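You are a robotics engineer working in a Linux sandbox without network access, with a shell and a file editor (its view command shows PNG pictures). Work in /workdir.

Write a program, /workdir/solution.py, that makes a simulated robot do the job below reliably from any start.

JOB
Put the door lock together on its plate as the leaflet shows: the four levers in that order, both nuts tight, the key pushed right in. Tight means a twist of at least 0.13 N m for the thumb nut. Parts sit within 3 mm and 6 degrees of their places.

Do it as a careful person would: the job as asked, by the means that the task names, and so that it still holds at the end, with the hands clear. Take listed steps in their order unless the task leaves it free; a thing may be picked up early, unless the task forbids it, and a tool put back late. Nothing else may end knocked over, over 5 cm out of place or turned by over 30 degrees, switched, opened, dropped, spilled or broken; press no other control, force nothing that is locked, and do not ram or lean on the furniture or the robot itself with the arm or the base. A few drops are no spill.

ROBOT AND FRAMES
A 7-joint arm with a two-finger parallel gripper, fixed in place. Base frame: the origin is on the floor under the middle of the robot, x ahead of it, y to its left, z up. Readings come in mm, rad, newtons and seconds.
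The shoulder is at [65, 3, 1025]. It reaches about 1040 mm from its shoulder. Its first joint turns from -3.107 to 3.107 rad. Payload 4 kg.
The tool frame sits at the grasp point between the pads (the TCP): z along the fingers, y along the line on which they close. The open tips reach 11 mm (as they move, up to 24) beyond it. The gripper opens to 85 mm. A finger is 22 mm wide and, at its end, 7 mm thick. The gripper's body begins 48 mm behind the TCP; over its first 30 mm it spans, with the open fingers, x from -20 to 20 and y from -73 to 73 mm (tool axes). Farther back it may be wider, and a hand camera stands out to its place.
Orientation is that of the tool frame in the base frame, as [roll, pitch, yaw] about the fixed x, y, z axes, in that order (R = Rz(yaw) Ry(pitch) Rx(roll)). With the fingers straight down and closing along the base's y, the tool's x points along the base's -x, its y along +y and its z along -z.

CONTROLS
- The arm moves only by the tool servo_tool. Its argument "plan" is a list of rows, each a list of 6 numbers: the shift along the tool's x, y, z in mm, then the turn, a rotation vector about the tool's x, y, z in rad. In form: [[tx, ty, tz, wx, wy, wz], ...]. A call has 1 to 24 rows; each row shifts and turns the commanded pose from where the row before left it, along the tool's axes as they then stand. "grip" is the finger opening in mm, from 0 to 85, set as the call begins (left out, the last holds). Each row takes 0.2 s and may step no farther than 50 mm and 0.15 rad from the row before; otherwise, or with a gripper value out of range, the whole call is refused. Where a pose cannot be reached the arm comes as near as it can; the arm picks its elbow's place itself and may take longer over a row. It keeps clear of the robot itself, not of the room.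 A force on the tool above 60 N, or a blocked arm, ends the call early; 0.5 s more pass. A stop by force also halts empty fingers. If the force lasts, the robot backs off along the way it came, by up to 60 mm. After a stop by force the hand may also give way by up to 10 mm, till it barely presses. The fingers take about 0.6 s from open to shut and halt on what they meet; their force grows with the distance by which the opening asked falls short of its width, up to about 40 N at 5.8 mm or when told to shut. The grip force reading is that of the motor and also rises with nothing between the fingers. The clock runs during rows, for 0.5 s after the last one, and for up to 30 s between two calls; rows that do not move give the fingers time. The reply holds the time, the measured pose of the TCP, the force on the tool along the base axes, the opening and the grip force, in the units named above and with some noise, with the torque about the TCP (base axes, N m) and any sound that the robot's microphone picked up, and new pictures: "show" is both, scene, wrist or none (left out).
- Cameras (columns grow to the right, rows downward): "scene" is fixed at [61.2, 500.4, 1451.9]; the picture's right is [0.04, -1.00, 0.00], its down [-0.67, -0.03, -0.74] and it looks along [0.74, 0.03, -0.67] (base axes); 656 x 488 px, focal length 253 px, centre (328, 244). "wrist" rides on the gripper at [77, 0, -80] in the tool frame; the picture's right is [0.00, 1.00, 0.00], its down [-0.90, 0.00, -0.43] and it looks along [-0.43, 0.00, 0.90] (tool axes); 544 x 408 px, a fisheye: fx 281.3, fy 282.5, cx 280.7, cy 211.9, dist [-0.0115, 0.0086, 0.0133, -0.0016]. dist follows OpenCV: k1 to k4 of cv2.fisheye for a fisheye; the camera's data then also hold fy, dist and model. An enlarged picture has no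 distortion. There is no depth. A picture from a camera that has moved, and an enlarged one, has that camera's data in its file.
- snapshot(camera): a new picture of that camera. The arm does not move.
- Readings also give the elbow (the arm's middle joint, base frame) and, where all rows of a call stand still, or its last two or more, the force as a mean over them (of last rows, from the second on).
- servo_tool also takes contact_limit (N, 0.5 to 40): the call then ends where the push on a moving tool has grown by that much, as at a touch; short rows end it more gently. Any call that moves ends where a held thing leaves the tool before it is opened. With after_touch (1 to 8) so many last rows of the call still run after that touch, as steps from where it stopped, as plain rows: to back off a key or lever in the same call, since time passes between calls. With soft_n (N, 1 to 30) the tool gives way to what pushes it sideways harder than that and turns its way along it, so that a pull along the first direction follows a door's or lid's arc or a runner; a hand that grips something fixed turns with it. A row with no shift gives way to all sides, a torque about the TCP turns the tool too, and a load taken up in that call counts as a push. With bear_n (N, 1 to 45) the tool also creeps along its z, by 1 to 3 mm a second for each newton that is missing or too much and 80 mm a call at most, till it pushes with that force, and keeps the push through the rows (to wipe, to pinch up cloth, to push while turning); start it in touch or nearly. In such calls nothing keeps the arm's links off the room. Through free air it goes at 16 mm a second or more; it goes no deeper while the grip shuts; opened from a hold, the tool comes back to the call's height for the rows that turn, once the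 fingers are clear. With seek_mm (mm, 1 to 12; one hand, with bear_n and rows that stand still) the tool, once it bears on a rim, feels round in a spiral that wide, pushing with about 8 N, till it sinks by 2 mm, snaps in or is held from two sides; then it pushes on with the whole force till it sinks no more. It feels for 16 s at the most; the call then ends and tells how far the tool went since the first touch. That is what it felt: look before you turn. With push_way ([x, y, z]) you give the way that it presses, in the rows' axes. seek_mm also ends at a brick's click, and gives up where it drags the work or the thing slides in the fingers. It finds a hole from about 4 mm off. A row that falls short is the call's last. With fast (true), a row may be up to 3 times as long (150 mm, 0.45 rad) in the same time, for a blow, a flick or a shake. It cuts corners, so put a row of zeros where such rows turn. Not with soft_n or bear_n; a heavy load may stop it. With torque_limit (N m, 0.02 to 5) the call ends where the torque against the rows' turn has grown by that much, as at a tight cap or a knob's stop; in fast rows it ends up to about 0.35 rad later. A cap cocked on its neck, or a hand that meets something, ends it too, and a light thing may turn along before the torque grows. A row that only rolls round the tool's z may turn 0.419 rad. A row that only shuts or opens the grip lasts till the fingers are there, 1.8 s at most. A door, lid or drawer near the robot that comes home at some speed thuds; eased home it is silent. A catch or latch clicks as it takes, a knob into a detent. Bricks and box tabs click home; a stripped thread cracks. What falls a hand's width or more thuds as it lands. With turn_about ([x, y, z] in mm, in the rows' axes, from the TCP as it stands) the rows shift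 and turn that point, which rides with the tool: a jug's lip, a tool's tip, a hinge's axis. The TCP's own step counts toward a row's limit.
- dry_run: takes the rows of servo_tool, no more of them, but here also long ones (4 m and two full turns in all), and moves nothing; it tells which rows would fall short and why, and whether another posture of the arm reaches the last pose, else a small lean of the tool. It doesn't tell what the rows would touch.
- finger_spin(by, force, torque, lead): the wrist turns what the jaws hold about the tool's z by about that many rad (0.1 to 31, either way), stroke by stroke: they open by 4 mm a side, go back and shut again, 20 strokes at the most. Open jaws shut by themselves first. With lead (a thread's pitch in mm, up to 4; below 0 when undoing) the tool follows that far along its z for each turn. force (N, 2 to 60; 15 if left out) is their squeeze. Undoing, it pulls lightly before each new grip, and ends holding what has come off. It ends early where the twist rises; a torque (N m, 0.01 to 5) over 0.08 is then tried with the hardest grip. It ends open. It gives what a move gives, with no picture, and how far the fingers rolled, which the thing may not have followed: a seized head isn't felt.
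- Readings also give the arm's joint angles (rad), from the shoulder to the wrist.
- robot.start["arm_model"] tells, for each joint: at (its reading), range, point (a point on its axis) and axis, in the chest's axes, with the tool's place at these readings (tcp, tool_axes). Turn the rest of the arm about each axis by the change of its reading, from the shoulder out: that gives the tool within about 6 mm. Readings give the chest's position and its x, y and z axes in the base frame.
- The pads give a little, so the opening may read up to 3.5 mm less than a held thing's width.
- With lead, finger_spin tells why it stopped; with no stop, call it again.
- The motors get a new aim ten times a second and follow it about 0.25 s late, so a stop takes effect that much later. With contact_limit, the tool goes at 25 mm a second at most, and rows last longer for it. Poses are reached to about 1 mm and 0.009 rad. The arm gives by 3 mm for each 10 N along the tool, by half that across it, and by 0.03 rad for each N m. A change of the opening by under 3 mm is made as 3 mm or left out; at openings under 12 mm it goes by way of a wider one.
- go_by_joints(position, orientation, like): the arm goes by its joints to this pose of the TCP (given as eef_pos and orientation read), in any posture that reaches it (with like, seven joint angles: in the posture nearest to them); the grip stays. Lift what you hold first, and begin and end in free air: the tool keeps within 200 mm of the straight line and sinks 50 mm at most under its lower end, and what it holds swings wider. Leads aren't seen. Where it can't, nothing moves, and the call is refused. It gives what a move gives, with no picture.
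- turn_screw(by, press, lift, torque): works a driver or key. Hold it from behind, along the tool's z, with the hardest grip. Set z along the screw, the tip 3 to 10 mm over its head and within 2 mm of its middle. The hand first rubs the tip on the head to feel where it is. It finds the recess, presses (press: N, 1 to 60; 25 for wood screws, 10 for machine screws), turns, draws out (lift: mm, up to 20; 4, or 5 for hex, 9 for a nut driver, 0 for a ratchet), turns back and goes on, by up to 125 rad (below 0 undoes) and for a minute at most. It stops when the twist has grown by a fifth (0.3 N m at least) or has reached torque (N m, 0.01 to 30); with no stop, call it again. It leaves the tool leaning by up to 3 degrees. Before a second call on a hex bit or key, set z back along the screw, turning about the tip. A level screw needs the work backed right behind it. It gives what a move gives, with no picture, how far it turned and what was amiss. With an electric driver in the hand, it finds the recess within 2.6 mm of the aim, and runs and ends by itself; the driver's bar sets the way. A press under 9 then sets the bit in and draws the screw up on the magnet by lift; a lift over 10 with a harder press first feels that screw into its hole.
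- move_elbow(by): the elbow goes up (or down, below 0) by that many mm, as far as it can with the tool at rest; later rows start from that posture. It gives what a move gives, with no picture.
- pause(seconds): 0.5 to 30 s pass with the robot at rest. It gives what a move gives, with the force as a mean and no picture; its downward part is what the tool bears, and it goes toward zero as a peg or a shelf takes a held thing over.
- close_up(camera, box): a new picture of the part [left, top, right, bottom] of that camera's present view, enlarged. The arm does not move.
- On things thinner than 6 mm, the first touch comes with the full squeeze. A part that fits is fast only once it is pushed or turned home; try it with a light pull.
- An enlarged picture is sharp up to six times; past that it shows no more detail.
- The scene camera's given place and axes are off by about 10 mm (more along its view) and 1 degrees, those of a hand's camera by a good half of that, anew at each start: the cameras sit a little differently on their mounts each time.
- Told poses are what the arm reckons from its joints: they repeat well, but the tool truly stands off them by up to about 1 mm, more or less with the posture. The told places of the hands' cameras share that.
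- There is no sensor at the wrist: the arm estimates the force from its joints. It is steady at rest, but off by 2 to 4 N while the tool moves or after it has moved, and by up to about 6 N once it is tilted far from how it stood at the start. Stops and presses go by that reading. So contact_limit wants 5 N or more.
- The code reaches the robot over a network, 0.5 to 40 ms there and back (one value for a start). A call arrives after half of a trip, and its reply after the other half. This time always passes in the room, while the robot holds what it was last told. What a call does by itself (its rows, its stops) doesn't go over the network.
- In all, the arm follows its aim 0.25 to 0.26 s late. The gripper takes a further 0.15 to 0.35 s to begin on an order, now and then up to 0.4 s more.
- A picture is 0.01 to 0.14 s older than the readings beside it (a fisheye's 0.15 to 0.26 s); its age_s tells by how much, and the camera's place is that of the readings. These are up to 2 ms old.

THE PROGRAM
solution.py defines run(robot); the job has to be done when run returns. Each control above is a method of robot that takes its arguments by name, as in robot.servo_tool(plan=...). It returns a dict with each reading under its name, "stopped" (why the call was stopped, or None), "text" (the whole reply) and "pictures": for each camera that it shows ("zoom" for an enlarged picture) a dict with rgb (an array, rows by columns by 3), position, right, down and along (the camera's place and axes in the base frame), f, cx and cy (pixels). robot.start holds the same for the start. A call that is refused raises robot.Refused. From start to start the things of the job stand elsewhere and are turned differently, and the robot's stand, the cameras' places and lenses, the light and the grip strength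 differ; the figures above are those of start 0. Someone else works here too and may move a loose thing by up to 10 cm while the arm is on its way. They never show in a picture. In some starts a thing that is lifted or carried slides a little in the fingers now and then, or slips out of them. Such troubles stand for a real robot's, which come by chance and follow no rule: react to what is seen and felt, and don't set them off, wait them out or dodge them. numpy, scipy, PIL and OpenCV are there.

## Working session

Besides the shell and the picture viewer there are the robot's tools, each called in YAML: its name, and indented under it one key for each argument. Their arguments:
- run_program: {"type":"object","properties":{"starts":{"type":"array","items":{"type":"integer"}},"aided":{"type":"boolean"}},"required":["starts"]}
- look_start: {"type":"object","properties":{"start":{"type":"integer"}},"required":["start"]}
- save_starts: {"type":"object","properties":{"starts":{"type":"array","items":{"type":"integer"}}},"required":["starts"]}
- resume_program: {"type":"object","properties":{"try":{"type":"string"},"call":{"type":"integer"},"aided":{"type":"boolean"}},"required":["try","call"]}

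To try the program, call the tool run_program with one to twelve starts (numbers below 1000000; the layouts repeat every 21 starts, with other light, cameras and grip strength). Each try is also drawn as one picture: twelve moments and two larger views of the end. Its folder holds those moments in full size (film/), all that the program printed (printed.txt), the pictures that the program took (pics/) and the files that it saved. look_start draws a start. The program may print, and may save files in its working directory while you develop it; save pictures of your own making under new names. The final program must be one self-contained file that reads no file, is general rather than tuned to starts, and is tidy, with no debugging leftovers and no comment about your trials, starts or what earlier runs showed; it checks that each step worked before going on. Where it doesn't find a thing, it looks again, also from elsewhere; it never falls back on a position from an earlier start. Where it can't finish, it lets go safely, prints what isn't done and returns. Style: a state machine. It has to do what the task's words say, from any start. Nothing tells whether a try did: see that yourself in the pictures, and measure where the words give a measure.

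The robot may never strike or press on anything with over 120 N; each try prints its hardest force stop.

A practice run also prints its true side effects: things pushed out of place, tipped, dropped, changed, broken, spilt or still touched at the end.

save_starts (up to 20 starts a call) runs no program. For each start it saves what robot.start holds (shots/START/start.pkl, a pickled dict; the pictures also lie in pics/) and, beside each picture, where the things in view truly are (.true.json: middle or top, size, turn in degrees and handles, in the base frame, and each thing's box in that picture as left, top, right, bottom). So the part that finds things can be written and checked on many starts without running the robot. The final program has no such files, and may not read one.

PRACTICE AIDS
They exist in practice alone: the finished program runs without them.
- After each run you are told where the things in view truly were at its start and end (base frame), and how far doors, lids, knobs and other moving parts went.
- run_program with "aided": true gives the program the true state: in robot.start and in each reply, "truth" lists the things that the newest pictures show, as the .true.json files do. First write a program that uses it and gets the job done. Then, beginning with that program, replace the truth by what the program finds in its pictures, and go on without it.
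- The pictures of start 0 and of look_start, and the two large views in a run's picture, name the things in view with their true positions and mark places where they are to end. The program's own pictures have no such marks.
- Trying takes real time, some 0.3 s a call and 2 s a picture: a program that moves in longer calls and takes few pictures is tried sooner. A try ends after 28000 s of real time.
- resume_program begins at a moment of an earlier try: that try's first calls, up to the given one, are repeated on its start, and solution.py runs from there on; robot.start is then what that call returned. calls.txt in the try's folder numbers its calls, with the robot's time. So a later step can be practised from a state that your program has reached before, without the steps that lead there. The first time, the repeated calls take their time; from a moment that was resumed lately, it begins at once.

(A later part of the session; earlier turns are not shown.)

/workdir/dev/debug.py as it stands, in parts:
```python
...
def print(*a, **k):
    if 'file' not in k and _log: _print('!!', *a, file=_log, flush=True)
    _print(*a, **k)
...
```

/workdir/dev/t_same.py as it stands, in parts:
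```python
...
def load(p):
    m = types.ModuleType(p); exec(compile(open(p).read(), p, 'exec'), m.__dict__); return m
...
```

```bash
cd /workdir && cat src/e_arm.py && ls runs | tail -12 && grep -n "spin\|gripped" runs/060_start111/printed.txt | head; sed -n 500,535p runs/060_start111/calls.txt | cut -c1-220
```

```text
# ------------------------------------------------------------------------------------------- the arm

STILL = [0.0] * 6


class Trouble(Exception):
    """A step did not go as planned."""


def camera_of(data):
    pose = shift(*data['position'])
    pose[:3, :3] = Rotation.from_matrix(np.c_[data['right'], data['down'], data['along']]).as_matrix()
    return pose


class Arm:
    """Moves the tool, takes pictures, and knows which poses the arm reaches with its elbow up."""

    def __init__(self, robot):
        self.robot, self.lens, self.offset = robot, robot.start['pictures']['wrist'], np.zeros(3)
        self.note(robot.start)
        self.told_mount = self.mount = inverse(self.pose) @ camera_of(self.lens)
        model = robot.start['arm_model']
        points = np.array(model['point']) + robot.start['chest position']
        self.shoulder = np.r_[points[0, :2], points[1, 2]]
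        self.upper, self.fore = np.linalg.norm(points[3] - points[1]), np.linalg.norm(points[5] - points[3])
        self.hand = np.linalg.norm(np.array(model['tcp']) + robot.start['chest position'] - points[5])
        self.limits, self.missed = np.array(model['range']), []

    def rest(self):
        """The arm lags behind its aim and pictures behind the readings, so it has to have stood still for a moment."""
        if not self.rested:
            self.note(self.robot.pause(seconds=1.0))
            self.rested = True

    def note(self, reply):
        self.reply, self.rested = reply, False
        self.pose = shift(*(reply['eef_pos'] + self.offset))
        self.pose[:3, :3] = Rotation.from_euler('xyz', reply['orientation']).as_matrix()
        self.opening = float(np.clip(reply['grip_width'], 0, 85))
        return reply

    def wrist(self, pose):
        return pose[:3, 3] - self.hand * pose[:3, 2]

    def joints_for(self, pose, spare=0.1):
        """Joint angles with the elbow up; None where they leave less to spare or where the arm fell short twice."""
        if spare and sum(np.linalg.norm(self.wrist(pose) - self.wrist(goal)) < 70 for goal in self.missed) > 1:
            return None
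        wrist = self.wrist(pose) - self.shoulder
        distance = np.linalg.norm(wrist)
        bend = (distance ** 2 - self.upper ** 2 - self.fore ** 2) / (2 * self.upper * self.fore)
        if not np.cos(self.limits[3, 1] - 0.05 - spare) < bend < np.cos(0.28 + spare):
            return None
        elbow, base = np.arccos(bend), np.arctan2(wrist[1], wrist[0])
        lean = np.arccos(wrist[2] / distance) - np.arctan2(self.fore * np.sin(elbow), self.upper + self.fore * bend)
        rest = (turn('y', -np.degrees(lean + elbow)) @ turn('z', -np.degrees(base)) @ pose @ turn('z', 180))[:3, :3]
        joints = np.array([base, lean, 0, elbow, -np.arctan2(rest[1, 2], rest[0, 2]),
                           np.arccos(np.clip(rest[2, 2], -1, 1)), -np.arctan2(rest[2, 1], -rest[2, 0])])
        within = (np.abs(joints) < self.limits[:, 1] - spare)[[0, 1, 5]].all()
        return joints if within and joints[5] * np.cos(joints[4]) > -0.15 - (0.1 - spare) else None

    def at_ease(self, pose):
        """Whether the arm reaches the pose with its wrist well bent."""
        joints = self.joints_for(pose)
        return joints is not None and joints[5] * np.cos(joints[4]) > 0.15

    def contorted(self):
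        joints = self.reply['joint angles']
        return abs(joints[2]) > 1.1 or self.at_ease(self.pose) and (joints[5] < 0 or abs(joints[4]) > 2.2)

    def bearing(self, point):
        return np.degrees(np.arctan2(*(point - self.shoulder)[1::-1]))

    def turn_to(self, goal):
        """By how many degrees the tool has to swivel to get to this pose, the way round that its last joint allows."""
        joints = self.reply['joint angles']
        sides = [self.bearing(self.wrist(pose)) for pose in (self.pose, goal)]
        wound = sides[0] + np.degrees(joints[6] + joints[4] * np.cos(joints[5]))
        return sides[1] + wrap(swivel(goal) - sides[1]) - wound - wrap(swivel(self.pose) - wound)

    def follow(self, poses, **options):
        """Runs through the poses and comes to rest; says whether something stopped the arm."""
        rows = [untwist(inverse(a) @ b).tolist() for a, b in zip([self.pose] + poses, poses)]
        rows += [] if 'contact_limit' in options else [STILL] * 6
        for first in range(0, len(rows), 24):
            if self.note(self.robot.servo_tool(plan=rows[first:first + 24], **options))['stopped']:
                return True
        self.rested = 'contact_limit' not in options
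        return False

    def move(self, goal, step=20.0, **options):
        self.rest()
        return self.follow(line(self.pose, goal, step), **options)

    def settle(self, goal):
        """Takes out what is left between the tool and its goal."""
        for _ in range(4):
            self.rest()
            error = untwist(inverse(self.pose) @ goal)
            if np.linalg.norm(error / (0.35, 0.35, 0.6, 0.007, 0.007, 0.007)) < 1:
                return
            if self.move(goal):
                raise Trouble('the arm was stopped')

    def grip(self, opening):
        self.note(self.robot.servo_tool(plan=[STILL] * 6, grip=float(opening)))
        self.rested = True

    def lookout(self, bearing):
        """A pose in free air from which the camera looks out at this bearing."""
        return shift(*self.shoulder) @ turn('z', bearing) @ shift(340, 0, 20) @ turn('y', -40) @ DOWN

    def unwind(self):
        """Goes by the joints into the usual posture, at a lookout close by."""
        for side, height in itertools.product((0, 25, -25), (0, 50)):
            goal = raised(self.lookout(self.bearing(self.pose[:3, 3]) + side), height)
            angles = Rotation.from_matrix(goal[:3, :3]).as_euler('xyz')
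            with contextlib.suppress(self.robot.Refused):
                self.note(self.robot.go_by_joints(position=goal[:3, 3].tolist(), orientation=angles.tolist(),
                                                  like=self.joints_for(goal, 0.0).tolist()))
                return

    def raise_elbow(self):
        if abs(self.reply['joint angles'][2]) > 0.3:
            self.note(self.robot.move_elbow(by=120))

    def picture(self, data):
        """Takes in a picture, and brings the tool's told place into line with the camera's."""
        tool = camera_of(data) @ inverse(self.told_mount)
        error = (tool - self.pose)[:3, 3]
        self.offset, self.pose = self.offset + error, shift(*error) @ self.pose
        return Picture(data, tool, self.opening, self.mount)

    def true_up(self, pictures, offsets):
        """Splits the offsets between the told places of camera and tool into a level one and one of the mount."""
        rows = np.concatenate([np.c_[np.eye(3, 2), picture.tool[:3, :3]] for picture in pictures])
        error = shift(*np.linalg.lstsq(rows, np.ravel(offsets), rcond=None)[0][2:])
        self.told_mount, self.mount = error @ self.told_mount, error @ self.mount
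        self.snapshot()

    def snapshot(self):
        self.rest()
        return self.picture(self.robot.snapshot(camera='wrist')['pictures']['wrist'])

    def close_up(self, points):
        """An enlarged picture of the room that these points span."""
        self.rest()
        lens = Picture(self.lens, self.pose, self.opening, self.mount)
        pixels = np.clip(lens.project(points), 0, lens.size)
        half = min(max(np.ptp(pixels, axis=0).max() / 2 + 4, lens.size[0] / 12), 165)
        middle = (pixels.min(0) + pixels.max(0)) / 2
        box = np.r_[np.clip(middle - half, 0, lens.size - 40), np.clip(middle + half, 40, lens.size)]
        return self.picture(self.robot.close_up(camera='wrist', box=[int(side) for side in box])['pictures']['zoom'])


060_start107
060_start108
060_start109
060_start110
060_start111
061_start111
062_start111
063_start90
064_start111
065_start111
066_start111
067_start111
500 1198.6 s servo_tool
501 1198.7 s close_up
502 1198.7 s close_up
503 1200.7 s servo_tool
504 1202.6 s servo_tool
505 1204.5 s servo_tool
506 1206.5 s servo_tool
507 1208.6 s servo_tool
508 1210.1 s pause
509 1210.2 s close_up
510 1271.7 s finger_spin
511 1342.1 s finger_spin
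512 1392.8 s finger_spin
513 1394.4 s pause
514 1397.5 s servo_tool
515 1399.4 s servo_tool
516 1401.3 s servo_tool
517 1403.3 s servo_tool
518 1411.8 s finger_spin
519 1428.3 s finger_spin
520 1461.7 s finger_spin
521 1478.8 s finger_spin
522 1499.2 s finger_spin
523 1500.9 s servo_tool
524 1504.2 s servo_tool
525 1505.3 s move_elbow
526 1506.8 s pause
527 1512.2 s servo_tool
528 1517.5 s servo_tool
529 1518.3 s servo_tool
530 1518.3 s close_up
531 1520.5 s move_elbow
532 1522.0 s pause
533 1524.8 s servo_tool
534 1524.8 s close_up
535 1530.3 s servo_tool
```

```bash
cd /workdir && for d in runs/06[1-7]*; do echo "=== $d"; cat $d/printed.txt | cut -c1-260 | tail -40; done; grep -n "NUT" src/d_parts.py src/b_models.py
```

```text
=== runs/061_start111
open [0.03, -0.27, -0.09] [159.0]
shut [0.02, -0.18, -0.05] 21.0 [159.0]
0 -93.8 0.0 [158.0]
1 -94.7 -0.04 [158.0]
2 -95.2 -0.03 [158.0]
3 -95.8 0.06 [158.0]
4 -96.9 0.17 [158.0]
5 -97.3 0.08 [158.0]
6 -98.1 0.08 [158.0]
7 -98.7 0.11 [158.0]
8 -99.5 0.08 [158.0]
9 -100.0 0.09 [158.0]
10 -100.9 0.05 [158.0]
11 -101.4 0.08 [158.0]
12 -102.3 0.04 [158.0]
13 -102.7 0.12 [158.0]
14 -103.5 0.17 [158.0]
15 -104.1 0.17 [158.0]
=== runs/062_start111
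open (np.float64(-0.073), np.float64(0.001)) [159.0]
shut (np.float64(-0.018), np.float64(0.003)) [158.0]
turning on (np.float64(0.012), np.float64(0.012)) [157.0]
open, turning (np.float64(-0.026), np.float64(0.01)) [157.0]
=== runs/063_start90
begin [(144.0, 797.0)]
3 0.873 the twist at the wrist rose to the torque asked for [(166.0, 796.0)]
0.06 0.017 t rose to the torque asked for [(163.0, 796.0)]
0.08 0.017 t rose to the torque asked for [(161.0, 796.0)]
0.1 0.017 t rose to the torque asked for [(161.0, 796.0)]
0.12 0.017 t rose to the torque asked for [(158.0, 796.0)]
0.13 0.017 t rose to the torque asked for [(156.0, 796.0)]
0.15 0.017 t rose to the torque asked for [(156.0, 796.0)]
0.17 0.017 t rose to the torque asked for [(154.0, 796.0)]
0.2 0.593  [(154.0, 796.0)]
0.2 0.175 t rose to the torque asked for [(156.0, 796.0)]
0.25 0.593  [(154.0, 796.0)]
0.3 0.593  [(153.0, 796.0)]
=== runs/064_start111
begin [(143.0, 797.0)]
3 1.292 the twist at the wrist rose to the torque asked for [(-69.0, 796.0)] [382.2, 447.2, 814.6]
0.06 0.593  [(-102.0, 796.0)] 815.1
0.08 0.593  [(-137.0, 796.0)] 815.7
0.1 0.593  [(-172.0, 796.0)] 815.7
0.12 0.332 t rose to the torque asked for [(162.0, 796.0)] 816.2
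0.13 0.035 t rose to the torque asked for [(161.0, 796.0)] 816.1
0.14 0.593  [(160.0, 796.0)] 816.2
0.15 0.593  [(160.0, 796.0)] 816.1
0.16 0.593  [(160.0, 796.0)] 816.3
0.17 0.593  [(160.0, 796.0)] 815.9
0.2 0.593  [(160.0, 796.0)] 816.2
0.2 0.593  [(160.0, 796.0)] 816.6
wring 0.02 21.2 20.8 [(159.0, 796.0)]
wring 0.02 20.7 20.9 [(159.0, 796.0)]
wring 0.005 21.2 20.9 [(158.0, 796.0)]
wring 0.005 20.7 21.0 [(157.0, 796.0)]
=== runs/065_start111
[{'name': 'thumb nut', 'centre': [382.0, 447.0, 796.0], 'size': [19.0, 19.0, 16.0], 'yaw': 159.0, 'tilt': 0, 'foot_top_z': [788.0, 804.0]}]
fast None 1508.8 [158.0]
fast None 1518.5 [158.0]
fast None 1528.4 [158.0]
medium None 1541.8 [158.0]
medium None 1555.2 [157.0]
medium None 1568.7 [157.0]
closing 1577.2 [157.0]
closing 1585.7 [157.0]
closing 1594.2 [157.0]
slow 1655.8 [155.0]
slow 1717.2 [153.0]
slow 1778.8 [152.0]
slow 1840.2 [150.0]
=== runs/066_start111
open [0.0, -0.1, -0.9] [382.0, 446.7, 814.3]
shut [-0.1, -0.1, -0.6] 21.4 18.8
up [(814.3, -3.4), (814.3, -6.7), (814.4, -9.4), (814.7, -10.9), (815.6, -11.1), (816.6, -13.6), (817.7, -13.6), (818.6, -13.5), (819.7, -13.4)]
down [(819.7, -13.1), (819.7, -10.6), (819.7, -8.2), (819.7, -5.3), (819.7, -1.4), (819.7, 0.8), (819.7, 2.8), (819.7, 4.6), (819.7, 6.3), (819.7, 7.7), (819.6, 9.6), (818.9, 10.2), (817.6, 10.4), (816.8, 10.7), (815.4, 11.0)]
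free up [-1.1, -1.0, -1.9, -1.4, -1.9, -1.8]
free down [-1.3, -0.7, -0.8, -0.4, 0.3, 0.4]
=== runs/067_start111
open on -0.058 0.116 [-0.03, -0.03, -0.01, -0.23, -0.18, -0.09, -0.04, 0.01, 0.03, 0.05] [159.0]
open back 0.03 0.09 [-0.01, 0.02, 0.17, 0.01, 0.01, 0.11, -0.04, -0.03, -0.07, 0.08] [159.0]
open on -0.095 0.065 [-0.04, -0.14, -0.12, -0.13, -0.11, -0.01, -0.08, -0.1, -0.16, -0.05] [159.0]
open back -0.027 0.108 [-0.03, 0.06, -0.09, -0.11, -0.14, -0.01, 0.03, 0.0, 0.06, 0.03] [159.0]
shut on -0.03 0.077 [0.06, 0.12, -0.0, -0.07, -0.11, -0.03, -0.05, 0.06, 0.06, -0.08] [157.0]
shut back -0.123 0.051 [-0.1, -0.05, -0.11, -0.13, -0.13, -0.2, -0.11, -0.1, -0.11, -0.1] [158.0]
shut on 0.043 0.07 [0.02, 0.1, 0.08, 0.02, -0.02, 0.07, 0.08, 0.03, 0.07, -0.0] [157.0]
src/d_parts.py:201:BOLT, COVER, SLEEVE, NUT, KEY = bolt(), cover(), sleeve(), nut(), key()
src/d_parts.py:206:KINDS = (BOLT, COVER) + LEVERS + (NUT, SLEEVE, KEY)
src/d_parts.py:213:         + [Step(side + ' nut', NUT, shift(*stud, 25), 16, (3, 4)) for side, stud in zip(SIDES, STUDS)]
```

```bash
cd /workdir && grep -n "def nut" -A22 src/d_parts.py; grep -n "def finger_reach" -B2 -A40 src/b_models.py; ls runs/060_start111/pics | tail -30
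```

```text
179:def nut():
180-    grasps = pinches(0, facing(0, 0, 6.75, ALL_ROUND), 19, (3, 6.75), (2.5, 5), offsets=(0, 6, -6))
181-    grasps += pinches(0, facing(0, 0, 6.75, EVERY_WAY), 19, (3, 6.75), (-4.5, -2, 0), quarters=(1, 3))
182-    grasps += pinches(3, facing(0, 0, 8, (0, 180), 90), 16, (4, 4), (-3, 0), quarters=(1, 3)) + askew(19, 15, (-4, -1))
183-    return Kind('nut', nut_shape(), (0.03, -0.4, 0.15), (0.09, 0.22, 1.0), circle(0, 0, 10), grasps,
184-                ((UPRIGHT, 22), (LYING, 22), (inverse(LYING), 22), (FLIPPED, 22)), shift(z=14) @ DOWN, is_round=True)
185-
186-
187-def key():
188-    grasps = pinches(0, facing(0, 0, 55, (0, 180)), 3.4, (10, 12), (3,), TILTS[:7], quarters=range(4))
189-    grasps += pinches(3, facing(0, 0, 54, (90, -90)), 26, (1.7, 4), (-4, -8), quarters=(0, 2))
190-    for roll in (0, 7, -7, 14, -14, 20, -20):
191-        frames = facing(0, 0, 55, (90 + roll, roll - 90))
192-        grasps += pinches(1 + abs(roll) / 10, frames, 26, (1.7, 4), (-4, -3.2, -2.4, -1.6, -0.9, -0.3), quarters=(1, 3))
193-    grasps += pinches(15, facing(0, 0, 28, EVERY_WAY), 6.6, (1.5, 6), (-3, -2), TILTS[:5], quarters=(1, 3))
194-    for middle, width, skews in ((55, 26, range(-60, 61, 15)), (28, 10, range(-30, 31, 15)), (33.5, 67, [90])):
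195-        frames = [frame @ turn('x', skew) for skew in skews for frame in facing(0, 0, middle, (90, -90))]
196-        grasps += pinches(60, frames, width, (1.7, 3), (-2.4, -0.9), offsets=(0, 5, -5), quarters=(1, 3))
197-    return Kind('key', key_shape(), (-0.14, 0.34, 0.2), (0.15, 0.2, 0.9), circle(0, 0, 8), grasps,
198-                ((turn('x', -90), 75), (turn('x', 90), 45)), turn('z', 180))
199-
200-
201-BOLT, COVER, SLEEVE, NUT, KEY = bolt(), cover(), sleeve(), nut(), key()
178-
179-
180:def finger_reach(opening):
181-    """How far the fingertips stand beyond the TCP."""
182-    return np.sqrt(57.1 ** 2 - (opening / 2 - 6.2) ** 2) - 33.1
183-
184-
185-def fingers(opening, least=None):
186-    """The fingers at this opening, or all the room that they sweep down to the least opening."""
187-    least = opening if least is None else least
188-    inner, outer, tip, root = least / 2, opening / 2, finger_reach(least), finger_reach(opening)
189-    one = Boxes.of((-11, 11, inner, outer + 7, root - 38, tip), (-8, 8, outer + 7, outer + 13, root - 42, tip - 7),
190-                   (-19.5, 19.5, inner, outer + 31, root - 58, tip - 39),
191-                   (-20, 20, 6 + inner / 2, 54 + outer / 2, -62, root - 58), (-20, 20, 0, 66 + outer / 4, -97, -62))
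192-    return one + one.at(turn('z', 180))
193-
194-
195-@functools.lru_cache(maxsize=None)
196-def padded_hand(opening, least, sideways, ahead=0.0, behind=3.0):
197-    """The hand with some air round it: a little at the fingertips and more farther back."""
198-    both = fingers(opening, least)
199-    return (both.part([0, 1, 5, 6]).grown((sideways, sideways, ahead)) + both.part([2, 3, 4, 7, 8, 9]).grown(behind)
200-            + WRIST.grown(4 + 2 * sideways))
201-
202-
203-def slack(width):
204-    """The opening that lets go of a thing of this width."""
205-    return min(85, max(width + 8, 15))
206-
207-
208-def open_hand(width, sideways, ahead):
209-    return padded_hand(slack(width), width, sideways, ahead)
210-
211-
212-WRIST = (Boxes.of((-19, 19, -25, 25, -65, -51), (-57, -30, -18, 18, -125, -87), (38, 101, -13, 13, -128, -86),
213-                  (38, 82, -50, 50, -177, -142), (-48, 48, -60, 60, -360, -255)) + Boxes.post(0, 0, 39, -260, -103))
214-SHUT_HAND = padded_hand(0, 0, 0.5, -1.5)
215-PLATE = plate_shape()
216-
217-
544_zoom.json
544_zoom.png
556_zoom.json
556_zoom.png
557_zoom.json
557_zoom.png
564_zoom.json
564_zoom.png
589_zoom.json
589_zoom.png
593_zoom.json
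593_zoom.png
597_zoom.json
597_zoom.png
601_zoom.json
601_zoom.png
602_wrist.json
602_wrist.png
603_zoom.json
603_zoom.png
607_zoom.json
607_zoom.png
618_zoom.json
618_zoom.png
619_zoom.json
619_zoom.png
631_zoom.json
631_zoom.png
636_zoom.json
636_zoom.png
```

```bash
cd /workdir && grep -n "def nut_shape" -A12 src/b_models.py; ls runs/060_start111/pics | grep -E "^(49|50|51)"
```

```text
144:def nut_shape():
145-    body = Boxes.post(0, 0, 9.55, 0, 13.5)
146-    shape = Shape(body + Boxes.of((-3, 3, -3, 3, 13.5, 16)), body)
147-    shape.rim(circle(0, 0, 3.2), 0, 0.05, hole=True, spacing=0.6).rim(circle(0, 0, 8.7), 0, 0.05, spacing=1.5)
148-    shape.rim(circle(0, 0, 9.55), 1, 2, spacing=1).rim(circle(0, 0, 9.55), 13.1, 1, spacing=1)
149-    return shape.rod(0, 0, 9.45, 1, 13.1, 1)
150-
151-
152-def key_shape():
153-    bow, side, end = BOW @ turn('x', 90), turn('z', 90) @ turn('x', 90), turn('x', 90)
154-    boxes = Boxes.of((-13, 13, -1.7, 1.7, 48, 62), (-9, 9, -1.7, 1.7, 43, 67), (-3.3, 3.3, -3.3, 3.3, 0, 43),
155-                     (-1.5, 1.5, -10, 0, 7, 17.5), (-4.5, 4.5, -4.5, 4.5, 40, 43))
156-    solid = (Boxes.of((-9, 9, -2.2, 2.2, 44, 53), (-2, 2, -10.4, 0, 6.6, 17.9))
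493_zoom.json
493_zoom.png
494_zoom.json
494_zoom.png
502_zoom.json
502_zoom.png
```

View /workdir/runs/060_start111/pics/530_zoom.png

```text
The path /workdir/runs/060_start111/pics/530_zoom.png does not exist. Please provide a valid path.
```

```bash
cd /workdir && ls runs/060_start111/pics | grep png | tr '\n' ' ' | tail -c 700
```

```text
.png 342_zoom.png 346_zoom.png 351_zoom.png 355_zoom.png 360_zoom.png 361_wrist.png 367_zoom.png 380_zoom.png 381_zoom.png 388_zoom.png 395_zoom.png 400_zoom.png 404_zoom.png 407_zoom.png 408_wrist.png 414_zoom.png 424_zoom.png 431_zoom.png 432_wrist.png 433_zoom.png 439_zoom.png 451_zoom.png 452_zoom.png 459_zoom.png 464_zoom.png 468_zoom.png 470_zoom.png 475_zoom.png 476_wrist.png 482_zoom.png 493_zoom.png 494_zoom.png 502_zoom.png 523_zoom.png 527_zoom.png 531_zoom.png 537_zoom.png 538_wrist.png 544_zoom.png 556_zoom.png 557_zoom.png 564_zoom.png 589_zoom.png 593_zoom.png 597_zoom.png 601_zoom.png 602_wrist.png 603_zoom.png 607_zoom.png 618_zoom.png 619_zoom.png 631_zoom.png 636_zoom.png 
```

View /workdir/runs/060_start111/pics/544_zoom.png

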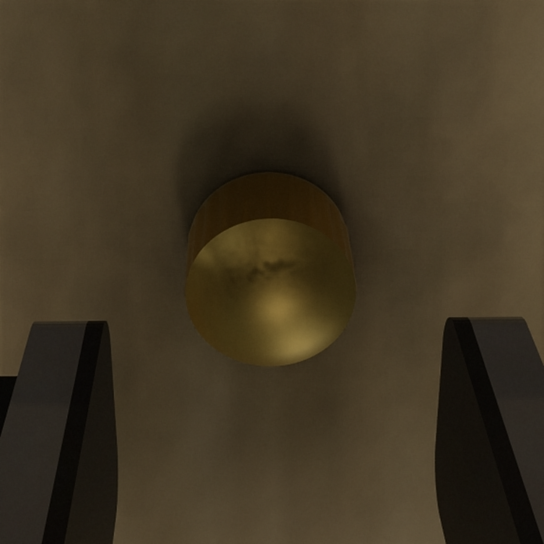

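```bash
cd /workdir && cat > solution.py <<'EOF'
import numpy as np
Z = [0] * 6
def run(robot):
    def nut():
        r = robot.servo_tool(plan=[Z], show='wrist')
        return [(t['yaw'], t['centre']) for t in r.get('truth', []) if 'thumb' in t['name'] and np.linalg.norm(np.array(t['centre'][:2]) - r['eef_pos'][:2]) < 15]
    def tell(tag, r): print(tag, r['stopped'], r['eef_pos'], r['contact_force'], r['grip_width'], r['grip_force'], round(r['joint angles'][6], 2), nut())
    tell('open', robot.servo_tool(plan=[Z] * 6, grip=28))
    tell('up', robot.servo_tool(plan=[[0, 0, -6, 0, 0, 0]] * 3 + [Z] * 4))
    for opening, force in ((15, 20), (15, 30), (15, 42), (13, 42), (17, 42)):
        tell('grip', robot.servo_tool(plan=[Z] * 6, grip=opening))
        z0 = robot.servo_tool(plan=[Z])['eef_pos'][2]
        tell('touch', robot.servo_tool(plan=[[0, 0, 1, 0, 0, 0]] * 10, contact_limit=6))
        tell('bear', robot.servo_tool(plan=[Z] * 6, bear_n=force))
        r = robot.servo_tool(plan=[[0, 0, 0, 0, 0, 0.03]] * 16, bear_n=force)
        tell(f'== roll {opening} {force}', r)
        r = robot.servo_tool(plan=[[0, 0, -4, 0, 0, 0]] * 1 + [Z] * 4)
        r = robot.servo_tool(plan=[[0, 0, r['eef_pos'][2] - z0, 0, 0, 0]] + [Z] * 4)
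        tell('back', robot.servo_tool(plan=[[0, 0, 0, 0, 0, -0.12]] * 4 + [Z] * 4))
EOF
```

```text
(no output)
```

resume_program:
  try: "060_start111"
  call: 522
  aided: true

```text
start 111: the program ran to its end; ended at 1607 s after 69 calls; force stops 0; side effects: lock cover is still touched; picture: runs/068_start111/film.png
truly, at the start (base frame, mm): lock bolt middle [275.0, 429.0, 753.0], turned -29.0 degrees; brass lever middle [224.0, 628.0, 749.0], turned -44.0 degrees; blued lever middle [133.0, 481.0, 743.0], turned -76.0 degrees; copper lever middle [295.0, 688.0, 747.0], turned -45.0 degrees; black lever middle [197.0, 579.0, 749.0], turned -42.0 degrees; spacer sleeve middle [374.0, 381.0, 751.0], turned 136.0 degrees; spacer sleeve middle [324.0, 597.0, 751.0], turned 66.0 degrees; lock cover middle [506.0, 442.0, 752.0], turned -61.0 degrees; door key middle [486.0, 239.0, 775.0], turned -45.0 degrees; thumb nut middle [365.0, 338.0, 748.0], turned 9.0 degrees; thumb nut middle [390.0, 281.0, 748.0], turned 46.0 degrees; knurled nut middle [-64.0, 622.0, 749.0], turned 135.0 degrees; knurled nut middle [-25.0, 661.0, 749.0], turned 135.0 degrees; knurled nut middle [-106.0, 665.0, 749.0], turned 135.0 degrees; brass cap middle [18.0, 704.0, 746.0], turned 135.0 degrees; knurled nut middle [-67.0, 704.0, 749.0], turned 135.0 degrees
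truly, at the end (base frame, mm): lock bolt middle [379.0, 487.0, 769.0], turned -45.0 degrees; lock cover middle [360.0, 487.0, 776.0], turned -45.0 degrees; thumb nut middle [320.0, 509.0, 796.0], turned 123.0 degrees; thumb nut middle [382.0, 447.0, 796.0], turned 155.0 degrees; leaflet middle [503.0, 616.0, 995.0], turned -45.0 degrees; teal drawer middle [670.0, 257.0, 784.0], turned -45.0 degrees; green drawer middle [592.0, 179.0, 784.0], turned -45.0 degrees; name plate middle [69.0, 766.0, 750.0], turned -45.0 degrees; brass cap middle [18.0, 704.0, 746.0], turned 135.0 degrees
0, [382.0, 447.0, 796.0])]
== roll 15 20 None [383.0, 448.7, 812.0] [-3.2, -2.2, 19.4] 18.8 21.0 -2.66 [(157.0, [382.0, 447.0, 796.0])]
back None [382.0, 446.0, 821.7] [-0.4, -2.5, -8.2] 18.8 21.0 -2.27 [(157.0, [382.0, 447.0, 796.0])]
grip None [382.0, 446.0, 821.7] [-0.4, -2.3, -8.4] 18.8 20.6 -2.27 [(157.0, [382.0, 447.0, 796.0])]
touch stopped in row 7: the force on the tool changed by as much as was asked; the commanded pose now lies on the row's line, as far along as the tool got [382.0, 446.0, 821.7] [-1.2, -2.5, -3.4] 18.8 21.0 -2.27 [(157.0, [382.0, 447.0, 796.0])]
bear None [382.1, 450.0, 812.1] [-8.4, -7.9, 27.8] 18.8 20.8 -2.26 [(157.0, [382.0, 447.0, 796.0])]
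== roll 15 30 None [384.4, 451.2, 812.0] [-4.4, -7.6, 31.1] 18.8 20.7 -2.65 [(155.0, [382.0, 447.0, 796.0])]
back None [382.5, 453.8, 812.4] [-1.3, 5.2, 7.4] 18.8 21.2 -2.26 [(155.0, [382.0, 447.0, 796.0])]
grip None [382.4, 453.8, 812.3] [-1.3, 5.2, 7.7] 18.8 21.1 -2.26 [(155.0, [382.0, 447.0, 796.0])]
touch stopped in row 5: the force on the tool changed by as much as was asked; the commanded pose now lies on the row's line, as far along as the tool got [382.4, 453.8, 812.3] [-0.1, -1.2, -1.7] 18.8 20.8 -2.26 [(155.0, [382.0, 447.0, 796.0])]
bear None [382.5, 453.8, 812.0] [-9.2, -11.9, 41.8] 18.8 20.2 -2.26 [(155.0, [382.0, 447.0, 796.0])]
== roll 15 42 None [388.0, 456.7, 812.0] [-1.8, -7.7, 40.8] 18.3 21.1 -2.66 [(155.0, [382.0, 447.0, 796.0])]
back None [383.2, 462.9, 811.9] [-6.4, 0.7, 33.0] 16.5 4.3 -2.27 []
grip None [383.3, 462.9, 811.8] [-6.4, 0.7, 33.2] 16.5 4.3 -2.27 []
touch stopped in row 6: the force on the tool changed by as much as was asked; the commanded pose now lies on the row's line, as far along as the tool got [383.3, 463.9, 812.4] [-1.5, -1.4, 2.2] 14.5 1.2 -2.27 []
bear None [384.7, 467.5, 811.1] [-7.5, -6.9, 39.3] 14.5 7.8 -2.26 []
== roll 13 42 None [389.3, 466.0, 775.5] [0.1, -3.9, 21.7] 87.9 0.2 -2.64 []
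back None [385.5, 466.3, 812.3] [-2.4, -1.3, 15.3] 12.8 0.1 -2.26 []
grip None [385.8, 466.4, 812.4] [0.5, 0.2, 2.5] 16.8 0.1 -2.26 []
touch stopped in row 2: the force on the tool changed by as much as was asked; the commanded pose now lies on the row's line, as far along as the tool got [385.2, 465.7, 812.6] [0.2, -0.8, 2.2] 17.1 0.0 -2.26 []
bear None [386.4, 465.8, 811.8] [-7.3, -12.6, 42.0] 20.0 5.1 -2.26 []
== roll 17 42 None [392.6, 468.3, 811.0] [0.5, -7.4, 41.9] 21.2 10.7 -2.66 []
back None [387.1, 471.7, 811.4] [-3.6, -1.4, 34.8] 20.3 8.3 -2.25 []
```

```bash
cd /workdir && cp final_v1.py solution.py; ls runs | grep -E "start90$"; head -5 runs/063_start90/calls.txt; tail -32 runs/063_start90/calls.txt | head -12; cat runs/063_start90/solution.py; grep -n finger_spin runs/059_start90/calls.txt; python3 - <<'EOF'
import pickle,glob
f=sorted(glob.glob('shots/*/start.pkl'))[0]
s=pickle.load(open(f,'rb'))
print(s['arm_model']['range'])
EOF
grep -n "^def line" -A16 src/a_geometry.py
```

```text
059_start90
063_start90
1 1.5 s pause
2 7.3 s servo_tool
3 7.3 s snapshot
4 10.8 s close_up
5 15.0 s servo_tool
491 1124.1 s pause
492 1124.2 s close_up
493 1186.0 s finger_spin
494 1256.7 s finger_spin
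495 1257.4 s servo_tool
496 1278.7 s finger_spin
497 1301.4 s finger_spin
498 1322.6 s finger_spin
499 1344.8 s finger_spin
500 1345.5 s servo_tool
501 1363.5 s finger_spin
502 1364.2 s servo_tool
import numpy as np
def run(robot):
    def nuts():
        r = robot.servo_tool(plan=[[0]*6], show='wrist')
        return [(t['yaw'], t['centre'][2]) for t in r.get('truth', []) if 'thumb' in t['name'] and np.linalg.norm(np.array(t['centre'][:2]) - r['eef_pos'][:2]) < 15]
    print('begin', nuts())
    for i in range(40):
        r = robot.finger_spin(by=1.5, force=15, torque=0.04, lead=1.0)
        if r['stopped']:
            break
    print(i, r['fingers rolled'], r['stopped'], nuts())
    for torque in (0.06, 0.08, 0.1, 0.12, 0.13, 0.15, 0.17, 0.2, 0.2, 0.25, 0.3):
        r = robot.finger_spin(by=0.6, force=30, torque=torque, lead=1.0)
        print(torque, r['fingers rolled'], (r['stopped'] or '')[-30:], nuts())
440:440 896.1 s finger_spin
441:441 966.5 s finger_spin
442:442 1005.8 s finger_spin
446:446 1023.5 s finger_spin
447:447 1035.7 s finger_spin
493:493 1186.0 s finger_spin
494:494 1256.7 s finger_spin
495:495 1302.9 s finger_spin
501:501 1327.0 s finger_spin
[[-3.05433, 3.05433], [-2.19911, 2.19911], [-3.05433, 3.05433], [0.03491, 2.53073], [-3.05433, 3.05433], [-2.04204, 2.04204], [-3.05433, 3.05433]]
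97:def line(start, goal, step, way_round=0.0):
98-    """Tool poses on the straight way; of the turns that lead to the goal it makes the one nearest to way_round."""
99-    leans = [untwist(swing(-UP, pose[:3, 2])) for pose in (start, goal)]
100-    angle = way_round + wrap(swivel(goal) - swivel(start) - way_round)
101-    count = int(np.ceil(max(np.linalg.norm(goal[:3, 3] - start[:3, 3]) / step, 1,
102-                            (np.linalg.norm(leans[1] - leans[0]) + np.radians(abs(angle))) / 0.13)))
103-    return [shift(*(start[:3, 3] * (1 - t) + goal[:3, 3] * t)) @ twist(leans[0] * (1 - t) + leans[1] * t)
104-            @ turn('z', swivel(start) + angle * t) @ DOWN for t in np.arange(1, count + 1) / count]
105-
106-
107-class Boxes:
108-    """A set of oriented boxes."""
109-
110-    def __init__(self, centres=(), halves=(), axes=()):
111-        self.centres = np.reshape(centres, (-1, 3)).astype(float)
112-        self.halves = np.reshape(halves, (-1, 3)).astype(float)
113-        self.axes = np.reshape(axes, (-1, 3, 3)).astype(float)
```

```bash
cd /workdir && cat > solution.py <<'EOF'
import numpy as np
Z = [0] * 6
def run(robot):
    def nut():
        r = robot.servo_tool(plan=[Z], show='wrist')
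        return [t['yaw'] for t in r.get('truth', []) if 'thumb' in t['name'] and np.linalg.norm(np.array(t['centre'][:2]) - r['eef_pos'][:2]) < 15]
    def roll(by, step):
        rows = [[0, 0, 0, 0, 0, np.sign(by) * step]] * int(round(abs(by) / step)) + [Z] * 3
        for i in range(0, len(rows), 24):
            r = robot.servo_tool(plan=rows[i:i + 24])
        return r
    def grip(w):
        return robot.servo_tool(plan=[Z] * 7, grip=w)
    r = grip(28)
    print('begin', nut(), r['joint angles'][6], r['eef_pos'])
    if r['joint angles'][6] < 0:
        roll(-1.2, 0.1)
    weak = 17.5
    for w in (17.5, 17, 16.5, 16, 15.5, 15):
        grip(28)
        f = grip(w)['grip_force']
        print(w, f)
        if f <= 22.5:
            weak = w
    def stroke(tag, w, step):
        grip(28)
        f = grip(w)['grip_force']
        r = roll(1.2, step)
        print(tag, f, r['grip_force'], r['time'], r['stopped'], nut(), r.get('sound'))
        grip(28)
        roll(-1.2, 0.1)
    for _ in range(8):
        stroke('weak quick', weak, 0.1)
    for _ in range(5):
        stroke('weak slow', weak, 0.005)
    for _ in range(2):
        stroke('full quick', 0, 0.1)
    for _ in range(6):
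        stroke('full slow', 0, 0.005)
EOF
```

```text
(no output)
```

resume_program:
  try: "059_start90"
  call: 494
  aided: true

```text
start 90: the program ran to its end; ended at 2152 s after 251 calls; force stops 0; side effects: none; picture: runs/069_start90/film.png
truly, at the start (base frame, mm): lock bolt middle [275.0, 429.0, 753.0], turned -29.0 degrees; brass lever middle [224.0, 628.0, 749.0], turned -44.0 degrees; blued lever middle [133.0, 481.0, 743.0], turned -76.0 degrees; copper lever middle [295.0, 688.0, 747.0], turned -45.0 degrees; black lever middle [197.0, 579.0, 749.0], turned -42.0 degrees; spacer sleeve middle [374.0, 381.0, 751.0], turned 136.0 degrees; spacer sleeve middle [324.0, 597.0, 751.0], turned 66.0 degrees; lock cover middle [506.0, 442.0, 752.0], turned -61.0 degrees; door key middle [486.0, 239.0, 775.0], turned -45.0 degrees; thumb nut middle [365.0, 338.0, 748.0], turned 9.0 degrees; thumb nut middle [390.0, 281.0, 748.0], turned 46.0 degrees; knurled nut middle [-64.0, 622.0, 749.0], turned 135.0 degrees; knurled nut middle [-25.0, 661.0, 749.0], turned 135.0 degrees; brass cap middle [18.0, 704.0, 746.0], turned 135.0 degrees; knurled nut middle [-106.0, 665.0, 749.0], turned 135.0 degrees; knurled nut middle [-67.0, 704.0, 749.0], turned 135.0 degrees
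truly, at the end (base frame, mm): lock bolt middle [380.0, 487.0, 769.0], turned -45.0 degrees; lock cover middle [360.0, 488.0, 776.0], turned -46.0 degrees; door key middle [486.0, 239.0, 775.0], turned -45.0 degrees; thumb nut middle [320.0, 509.0, 796.0], turned 117.0 degrees; thumb nut middle [382.0, 447.0, 796.0], turned 139.0 degrees; leaflet middle [503.0, 616.0, 995.0], turned -45.0 degrees; green drawer middle [592.0, 179.0, 784.0], turned -45.0 degrees; teal drawer middle [670.0, 257.0, 784.0], turned -45.0 degrees
begin [144.0] -3.039 [381.5, 447.1, 814.9]
17.5 19.3
17 19.2
16.5 19.0
16 19.0
15.5 19.9
15 18.8
weak quick 19.5 18.9 1299.5 None [74.0] None
weak quick 19.0 19.4 1314.0 None [7.0] None
weak quick 19.4 19.5 1328.0 None [-63.0] None
weak quick 18.8 19.0 1342.3 None [-130.0] None
weak quick 19.9 20.2 1356.5 None [162.0] None
weak quick 19.6 20.4 1370.8 None [161.0] None
weak quick 19.8 19.9 1384.8 None [161.0] None
weak quick 19.4 20.5 1398.9 None [161.0] None
weak slow 19.5 20.1 1463.6 None [159.0] None
weak slow 19.3 19.7 1528.7 None [158.0] None
weak slow 20.1 19.4 1593.5 None [157.0] None
weak slow 20.4 19.6 1658.2 None [156.0] None
weak slow 19.1 19.7 1723.2 None [155.0] None
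full quick 40.8 41.3 1737.4 None [153.0] None
full quick 41.0 41.1 1752.1 None [153.0] None
full slow 40.9 40.5 1817.2 None [150.0] None
full slow 41.3 40.5 1882.1 None [147.0] None
full slow 41.1 40.8 1948.0 None [145.0] None
full slow 40.5 40.8 2013.6 None [143.0] None
full slow 41.0 40.8 2078.6 None [141.0] None
full slow 40.6 40.5 2145.2 None [139.0] None
```

```bash
cd /workdir && cp final_v1.py solution.py; cat runs/069_start90/printed.txt
```

```text
begin [144.0] -3.039 [381.5, 447.1, 814.9]
17.5 19.3
17 19.2
16.5 19.0
16 19.0
15.5 19.9
15 18.8
weak quick 19.5 18.9 1299.5 None [74.0] None
weak quick 19.0 19.4 1314.0 None [7.0] None
weak quick 19.4 19.5 1328.0 None [-63.0] None
weak quick 18.8 19.0 1342.3 None [-130.0] None
weak quick 19.9 20.2 1356.5 None [162.0] None
weak quick 19.6 20.4 1370.8 None [161.0] None
weak quick 19.8 19.9 1384.8 None [161.0] None
weak quick 19.4 20.5 1398.9 None [161.0] None
weak slow 19.5 20.1 1463.6 None [159.0] None
weak slow 19.3 19.7 1528.7 None [158.0] None
weak slow 20.1 19.4 1593.5 None [157.0] None
weak slow 20.4 19.6 1658.2 None [156.0] None
weak slow 19.1 19.7 1723.2 None [155.0] None
full quick 40.8 41.3 1737.4 None [153.0] None
full quick 41.0 41.1 1752.1 None [153.0] None
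full slow 40.9 40.5 1817.2 None [150.0] None
full slow 41.3 40.5 1882.1 None [147.0] None
full slow 41.1 40.8 1948.0 None [145.0] None
full slow 40.5 40.8 2013.6 None [143.0] None
full slow 41.0 40.8 2078.6 None [141.0] None
full slow 40.6 40.5 2145.2 None [139.0] None
```

```bash
cd /workdir && cmp solution.py final_v1.py && grep -n "^def pinches" -A26 src/d_parts.py; cat dev/sub.py dev/build.sh dev/resume.py; grep -n "^def turn" -A8 src/a_geometry.py
```

```text
15:def pinches(cost, frames, width, face, lowest, tilts=TILTS, offsets=(0,), quarters=(0, 2)):
16-    """Grasps whose pads close on the origin of a frame, in the part's frame; the more they cover, the less they cost.
17-
18-    face holds half the length and half the height of what the part offers to a pad, quarters the sides of that
19-    face that may be uppermost, and lowest the heights over its lower edge that the fingertips may reach down to.
20-    """
21-    across, back = np.meshgrid(np.arange(-10.75, 11, 0.5), np.arange(0.25, 36, 0.5))
22-    pad = np.c_[across.ravel(), np.zeros(across.size), finger_reach(width) - back.ravel()]
23-    sure = (np.abs(across.ravel()) < 10) & (back.ravel() > 0.5)
24-    grasps = []
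25-    for quarter, tilt in itertools.product(quarters, tilts):
26-        x, _, z = carry(turn('y', tilt) @ DOWN, pad).T
27-        length, height = face[::(-1) ** quarter]
28-        for (rank, low), offset in itertools.product(enumerate(lowest), offsets):
29-            rise = low + 0.3 - height - z.min()
30-            level = np.abs(z + rise) < height
31-            aside = offset - x[level].sum() / max(level.sum(), 1)
32-            area = (level & sure & (np.abs(x + aside) < length)).sum() / 4
33-            pose = turn('y', 90 * quarter) @ shift(aside, 0, rise) @ turn('y', tilt) @ DOWN
34-            grasps += [Grasp(cost + abs(tilt) / 10 + rank / 2 + abs(offset) / 6 + 50 / area, frame @ pose, width)
35-                       for frame in frames if area > 1.2]
36-    return grasps
37-
38-
39-def askew(diameter, length, lowest):
40-    """Grasps of last resort, at any angle to a lying cylinder, for when it has rolled against something."""
41-    grasps = []
def sub(f,a,b):
    f='/workdir/src/'+f if '/' not in f else f
    s=open(f).read(); assert s.count(a)==1,(f,s.count(a),a[:60]); open(f,'w').write(s.replace(a,b))
def between(f,a,b,new):
    f='/workdir/src/'+f if '/' not in f else f
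    s=open(f).read(); i=s.index(a); j=s.index(b,i+1) if b else len(s); open(f,'w').write(s[:i]+new+s[j:])
cd /workdir && cat src/[a-z]_*.py dev/debug.py > solution.py && OFFLINE=1 python3 solution.py
# usage: resume.py run call [STATE]  -> solution.py that goes on from that state
import sys,glob,pickle,base64,os,re
os.system('sh /workdir/dev/build.sh')
run,call=sys.argv[1],int(sys.argv[2])
f=sorted(glob.glob(f'/workdir/runs/{run}/state_{call:03d}_{sys.argv[3] if len(sys.argv)>3 else "*"}.pkl'),key=os.path.getmtime)[0]
d=pickle.load(open(f,'rb'))
n=run.split('start')[1].split('_')[0]
st=pickle.load(open(sorted(glob.glob(f'/workdir/runs/*_start{n}/state_000*.pkl'))[-1],'rb'))['start']
st={k:v for k,v in st.items() if k!='truth'}; w=dict(st['pictures']['wrist']); w['rgb']=w['rgb']*0; st['pictures']={'wrist':w}
import zlib
s=open('/workdir/solution.py').read().replace('RESUME = None','RESUME = %r'%base64.b64encode(zlib.compress(pickle.dumps((st,d))))).replace("pickle.loads(__import__('base64').b64decode(RESUME))","pickle.loads(__import__('zlib').decompress(__import__('base64').b64decode(RESUME)))")
open('/workdir/solution.py','w').write(s); print(f)
31:def turn(axis, degrees):
32-    pose = np.eye(4)
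33-    c, s = np.cos(np.radians(degrees)), np.sin(np.radians(degrees))
34-    i, j = {'x': (1, 2), 'y': (2, 0), 'z': (0, 1)}[axis]
35-    pose[i, i], pose[i, j], pose[j, i], pose[j, j] = c, -s, s, c
36-    return pose
37-
38-
39-def twist(steps):
```

```bash
cd /workdir && ls runs | wc -l; grep -h "^spin" runs/05[0-8]*/printed.txt | head -8; grep -h "^grasp" runs/05[0-8]*/printed.txt | grep " 19 " | cut -c1-120 | sort | uniq -c | sort -rn | head -20; grep -n "def squeezed" -A12 src/d_parts.py;  grep -n "def misfit" -A12 src/d_parts.py
```

```text
206
101:    def squeezed(self, held):
102-        """A part's pose in the tool's frame once the pads have turned its flat sides square to them."""
103-        if not self.is_flat:
104-            return held
105-        side, middle = max(held[:3, :3].T, key=lambda axis: abs(axis[1])), carry(held, self.middle)
106-        return shift(*middle) @ swing(side, np.array([0, np.sign(side[1]), 0])) @ shift(*-middle) @ held
107-
108-    def releases(self, held, width, rest, limit):
109-        """Ways to let a held part go over a level top at the origin, to end in this rest: (cost, lean, tool)."""
110-        held, hand = self.squared(held, np.array([0, 1, 0])), open_hand(width, 2, 0.5).corners()
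111-        righting, resting = untwist(swing((rest @ inverse(held))[:3, 2], -UP)), self.laid(rest, np.zeros(3))
112-        for lean in np.unique(np.minimum(np.linspace(0, limit, 11), np.degrees(np.linalg.norm(righting)))):
113-            pose = self.laid(twist(unit(righting) * np.radians(lean)) @ rest, np.zeros(3))
69:    def misfit(self, pose, ideal):
70-        """How far the part's extremities are from where they should be: across and up."""
71-        points = np.array([[0, 0, 0], 2 * self.middle]) if self.is_round else self.corners
72-        miss = carry(pose, points) - carry(ideal, points)
73-        return np.linalg.norm(miss[:, :2], axis=1).max(), max(miss[:, 2], key=abs)
74-
75-    def laid(self, rotation, place):
76-        """The pose of the part, turned like this, with its middle over the place and its lowest point at it."""
77-        pose = shift(*(place - carry(rotation, self.middle))) @ rotation
78-        return raised(pose, place[2] - carry(pose, self.corners)[:, 2].min())
79-
80-    def guesses(self, place, yaw):
81-        """Poses in which the part may lie on this place, pointing about this way."""
```

```bash
cd /workdir && python3 - <<'EOF'
import glob,re,json,numpy as np
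out=[]
for f in sorted(glob.glob('runs/*/printed.txt')):
    t=open(f).read().splitlines()
    for i,l in enumerate(t):
        if 'spin' in l[:20]:
            out.append((f,l[:150]))
print(len(out)); 
for o in out[-12:]: print(o)
EOF
cat dev/debug.py | head -60
```

```text
1
('runs/018_start3/printed.txt', "    note('spin', r['time'], r['eef_pos'], r['torque'], r['joint angles'][6], r['fingers rolled'], r['strokes'], r['stopped'], brief())")


# ---- development only
import pickle, os, time, warnings; warnings.simplefilter("ignore")
np.set_printoptions(precision=2, suppress=True, linewidth=200)
_log = open('log.txt', 'w') if not os.environ.get('OFFLINE') else None
_n = [0]
_job = [None]
def note(*a):
    if a[0] == 'STATE':
        job = _job[0] = a[2]; b = job.bench
        a = ('==', a[1], job.step.name if len(b.built) < len(STEPS) else '', 't=%.0f' % job.arm.reply['time'], 'call', _calls[0], 'cpu %.0f' % time.process_time())
        if _log: pickle.dump(dict(state=a[1], call=_calls[0], lock=b.lock, mount=job.arm.mount, told=job.arm.told_mount, start={k: v for k, v in _start[0].items()}if _calls[0]==0 else None, pose=job.arm.pose, opening=job.arm.opening,
                 wood=b.wood, loose=[(t.kind.name, t.pose, t.share, t.fallen) for t in b.loose], built=[(t.kind.name, t.pose) for t in b.built],
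                 carried=b.carried and (b.carried.kind.name, b.carried.pose), part=b.loose.index(job.part) if job.part in b.loose else None,
                 rest={k: v for k, v in vars(job).items() if k not in ('robot', 'arm', 'bench', 'part', 'visits', 'plan')}), open('state_%03d_%s.pkl' % (_calls[0], a[1]), 'wb'))
    print(*[round(float(x), 2) if isinstance(x, (float, np.floating)) else x for x in a], file=_log, flush=True)
def keep(tag, kind, pictures, pose):
    _n[0] += 1
    if _log: pickle.dump((tag, kind and kind.name, [(p.data, p.tool, p.opening, p.mount) for p in pictures], pose), open('keep_%03d_%s.pkl' % (_n[0], tag), 'wb'))
_calls = [0]
_truth = [None]
def truth(kind, pose):
    if not _truth[0]: return ''
    m = carry(pose, kind.middle); same = [t for t in _truth[0] if t['name'].endswith(kind.name) and 'knurled' not in t['name'] and t['name'] not in ('hex key', 'allen key')]
    if not same: return 'T:none'
    t = min(same, key=lambda t: np.linalg.norm(m - t['centre'])); d = m - t['centre']
    return 'T:%s d=%s tilt=%d/%d yaw%+d' % ('ok' if np.linalg.norm(d) < 3 + 1.5 * (kind is KEY) else 'OFF', d.round(1), angle_between(pose[:3, 2], UP), t['tilt'], 0 if kind.is_round else wrap(heading(pose) - t['yaw']))
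_start = [None]
class _Counted:
    def __init__(s, r): s._r = r; s.start = r.start; s.Refused = r.Refused
    def __getattr__(s, k):
        def f(**kw):
            out = getattr(s._r, k)(**kw); _calls[0] += 1
            if out.get('truth'): _truth[0] = out['truth']
            if out.get('stopped'): note('  stopped:', k, out['stopped'])
            for line in out['text'].splitlines():
                if any(w in line for w in ('sound', 'heard', 'thud', 'click', 'microphone')): note('  sound:', line)
            if 'left the tool' in (out.get('stopped') or ''): note('  DROP at', _job[0].bench.show(shift(*out['eef_pos']))[:3], out['grip_width'])
            return out
        return f
_print = print
def print(*a, **k):
    if 'file' not in k and _log: _print('!!', *a, file=_log, flush=True)
    _print(*a, **k)
RESUME = None
def restore(job, d):
    b = job.bench; K = {k.name: k for k in KINDS}
    job.arm.mount = d['mount']; job.arm.told_mount = d['told']; b.settle_on(d['lock'])
    b.wood = d["wood"] if "wood" in d else b.overlook()[1].wood; b.loose = [Thing(K[k], *p) for k, *p in d["loose"]]; b.built = [Thing(K[k], p, np.inf) for k, p in d["built"]]
    b.carried = d['carried'] and Thing(K[d['carried'][0]], d['carried'][1])
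    vars(job).update({k: v for k, v in d['rest'].items() if k not in ('setbacks', 'visits')}); job.part = None if d['part'] is None else b.loose[d['part']]
def run(robot):
    _start[0] = robot.start
    r = _Counted(robot)
    if RESUME:
        r.start, d = pickle.loads(__import__('base64').b64decode(RESUME))
        _start[0] = r.start
        job = Job(r); job.arm.note(robot.start); restore(job, d)
        _calls[0] = d['call']
```

```bash
cd /workdir && python3 - <<'EOF'
import glob,pickle,numpy as np
rows=[]
for f in sorted(glob.glob('runs/*/state_*_TIGHTEN.pkl')):
    d=pickle.load(open(f,'rb'))
    if d['carried']:
        p=d['carried'][1]; m=p@np.array([0,0,6.75,1])
        rows.append((round(float(np.hypot(*m[:2])),1),m[:2].round(1).tolist(),f))
rows.sort(reverse=True)
print(len(rows))
for r in rows[:14]: print(r)
print(np.percentile([r[0] for r in rows],[50,90,99]))
EOF
```

```text
176
(4.1, [-4.0, 0.9], 'runs/017_start3/state_448_TIGHTEN.pkl')
(3.9, [-3.7, 1.2], 'runs/032_start1/state_431_TIGHTEN.pkl')
(3.7, [-3.4, 1.5], 'runs/032_start1/state_470_TIGHTEN.pkl')
(2.3, [-2.1, 1.0], 'runs/020_start3/state_365_TIGHTEN.pkl')
(2.3, [-2.1, 1.0], 'runs/019_start3/state_365_TIGHTEN.pkl')
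(2.3, [-2.1, 1.0], 'runs/018_start3/state_365_TIGHTEN.pkl')
(2.3, [-2.1, 1.0], 'runs/017_start3/state_365_TIGHTEN.pkl')
(1.5, [1.5, 0.4], 'runs/045_start19/state_479_TIGHTEN.pkl')
(1.3, [-1.0, 0.9], 'runs/032_start0/state_627_TIGHTEN.pkl')
(1.3, [-1.2, 0.6], 'runs/032_start0/state_516_TIGHTEN.pkl')
(1.2, [1.2, -0.0], 'runs/053_start38/state_477_TIGHTEN.pkl')
(1.2, [1.0, 0.5], 'runs/055_start53/state_513_TIGHTEN.pkl')
(1.1, [1.1, 0.1], 'runs/058_start82/state_435_TIGHTEN.pkl')
(1.1, [1.1, 0.1], 'runs/037_start5/state_614_TIGHTEN.pkl')
[0.5  1.   3.75]
```

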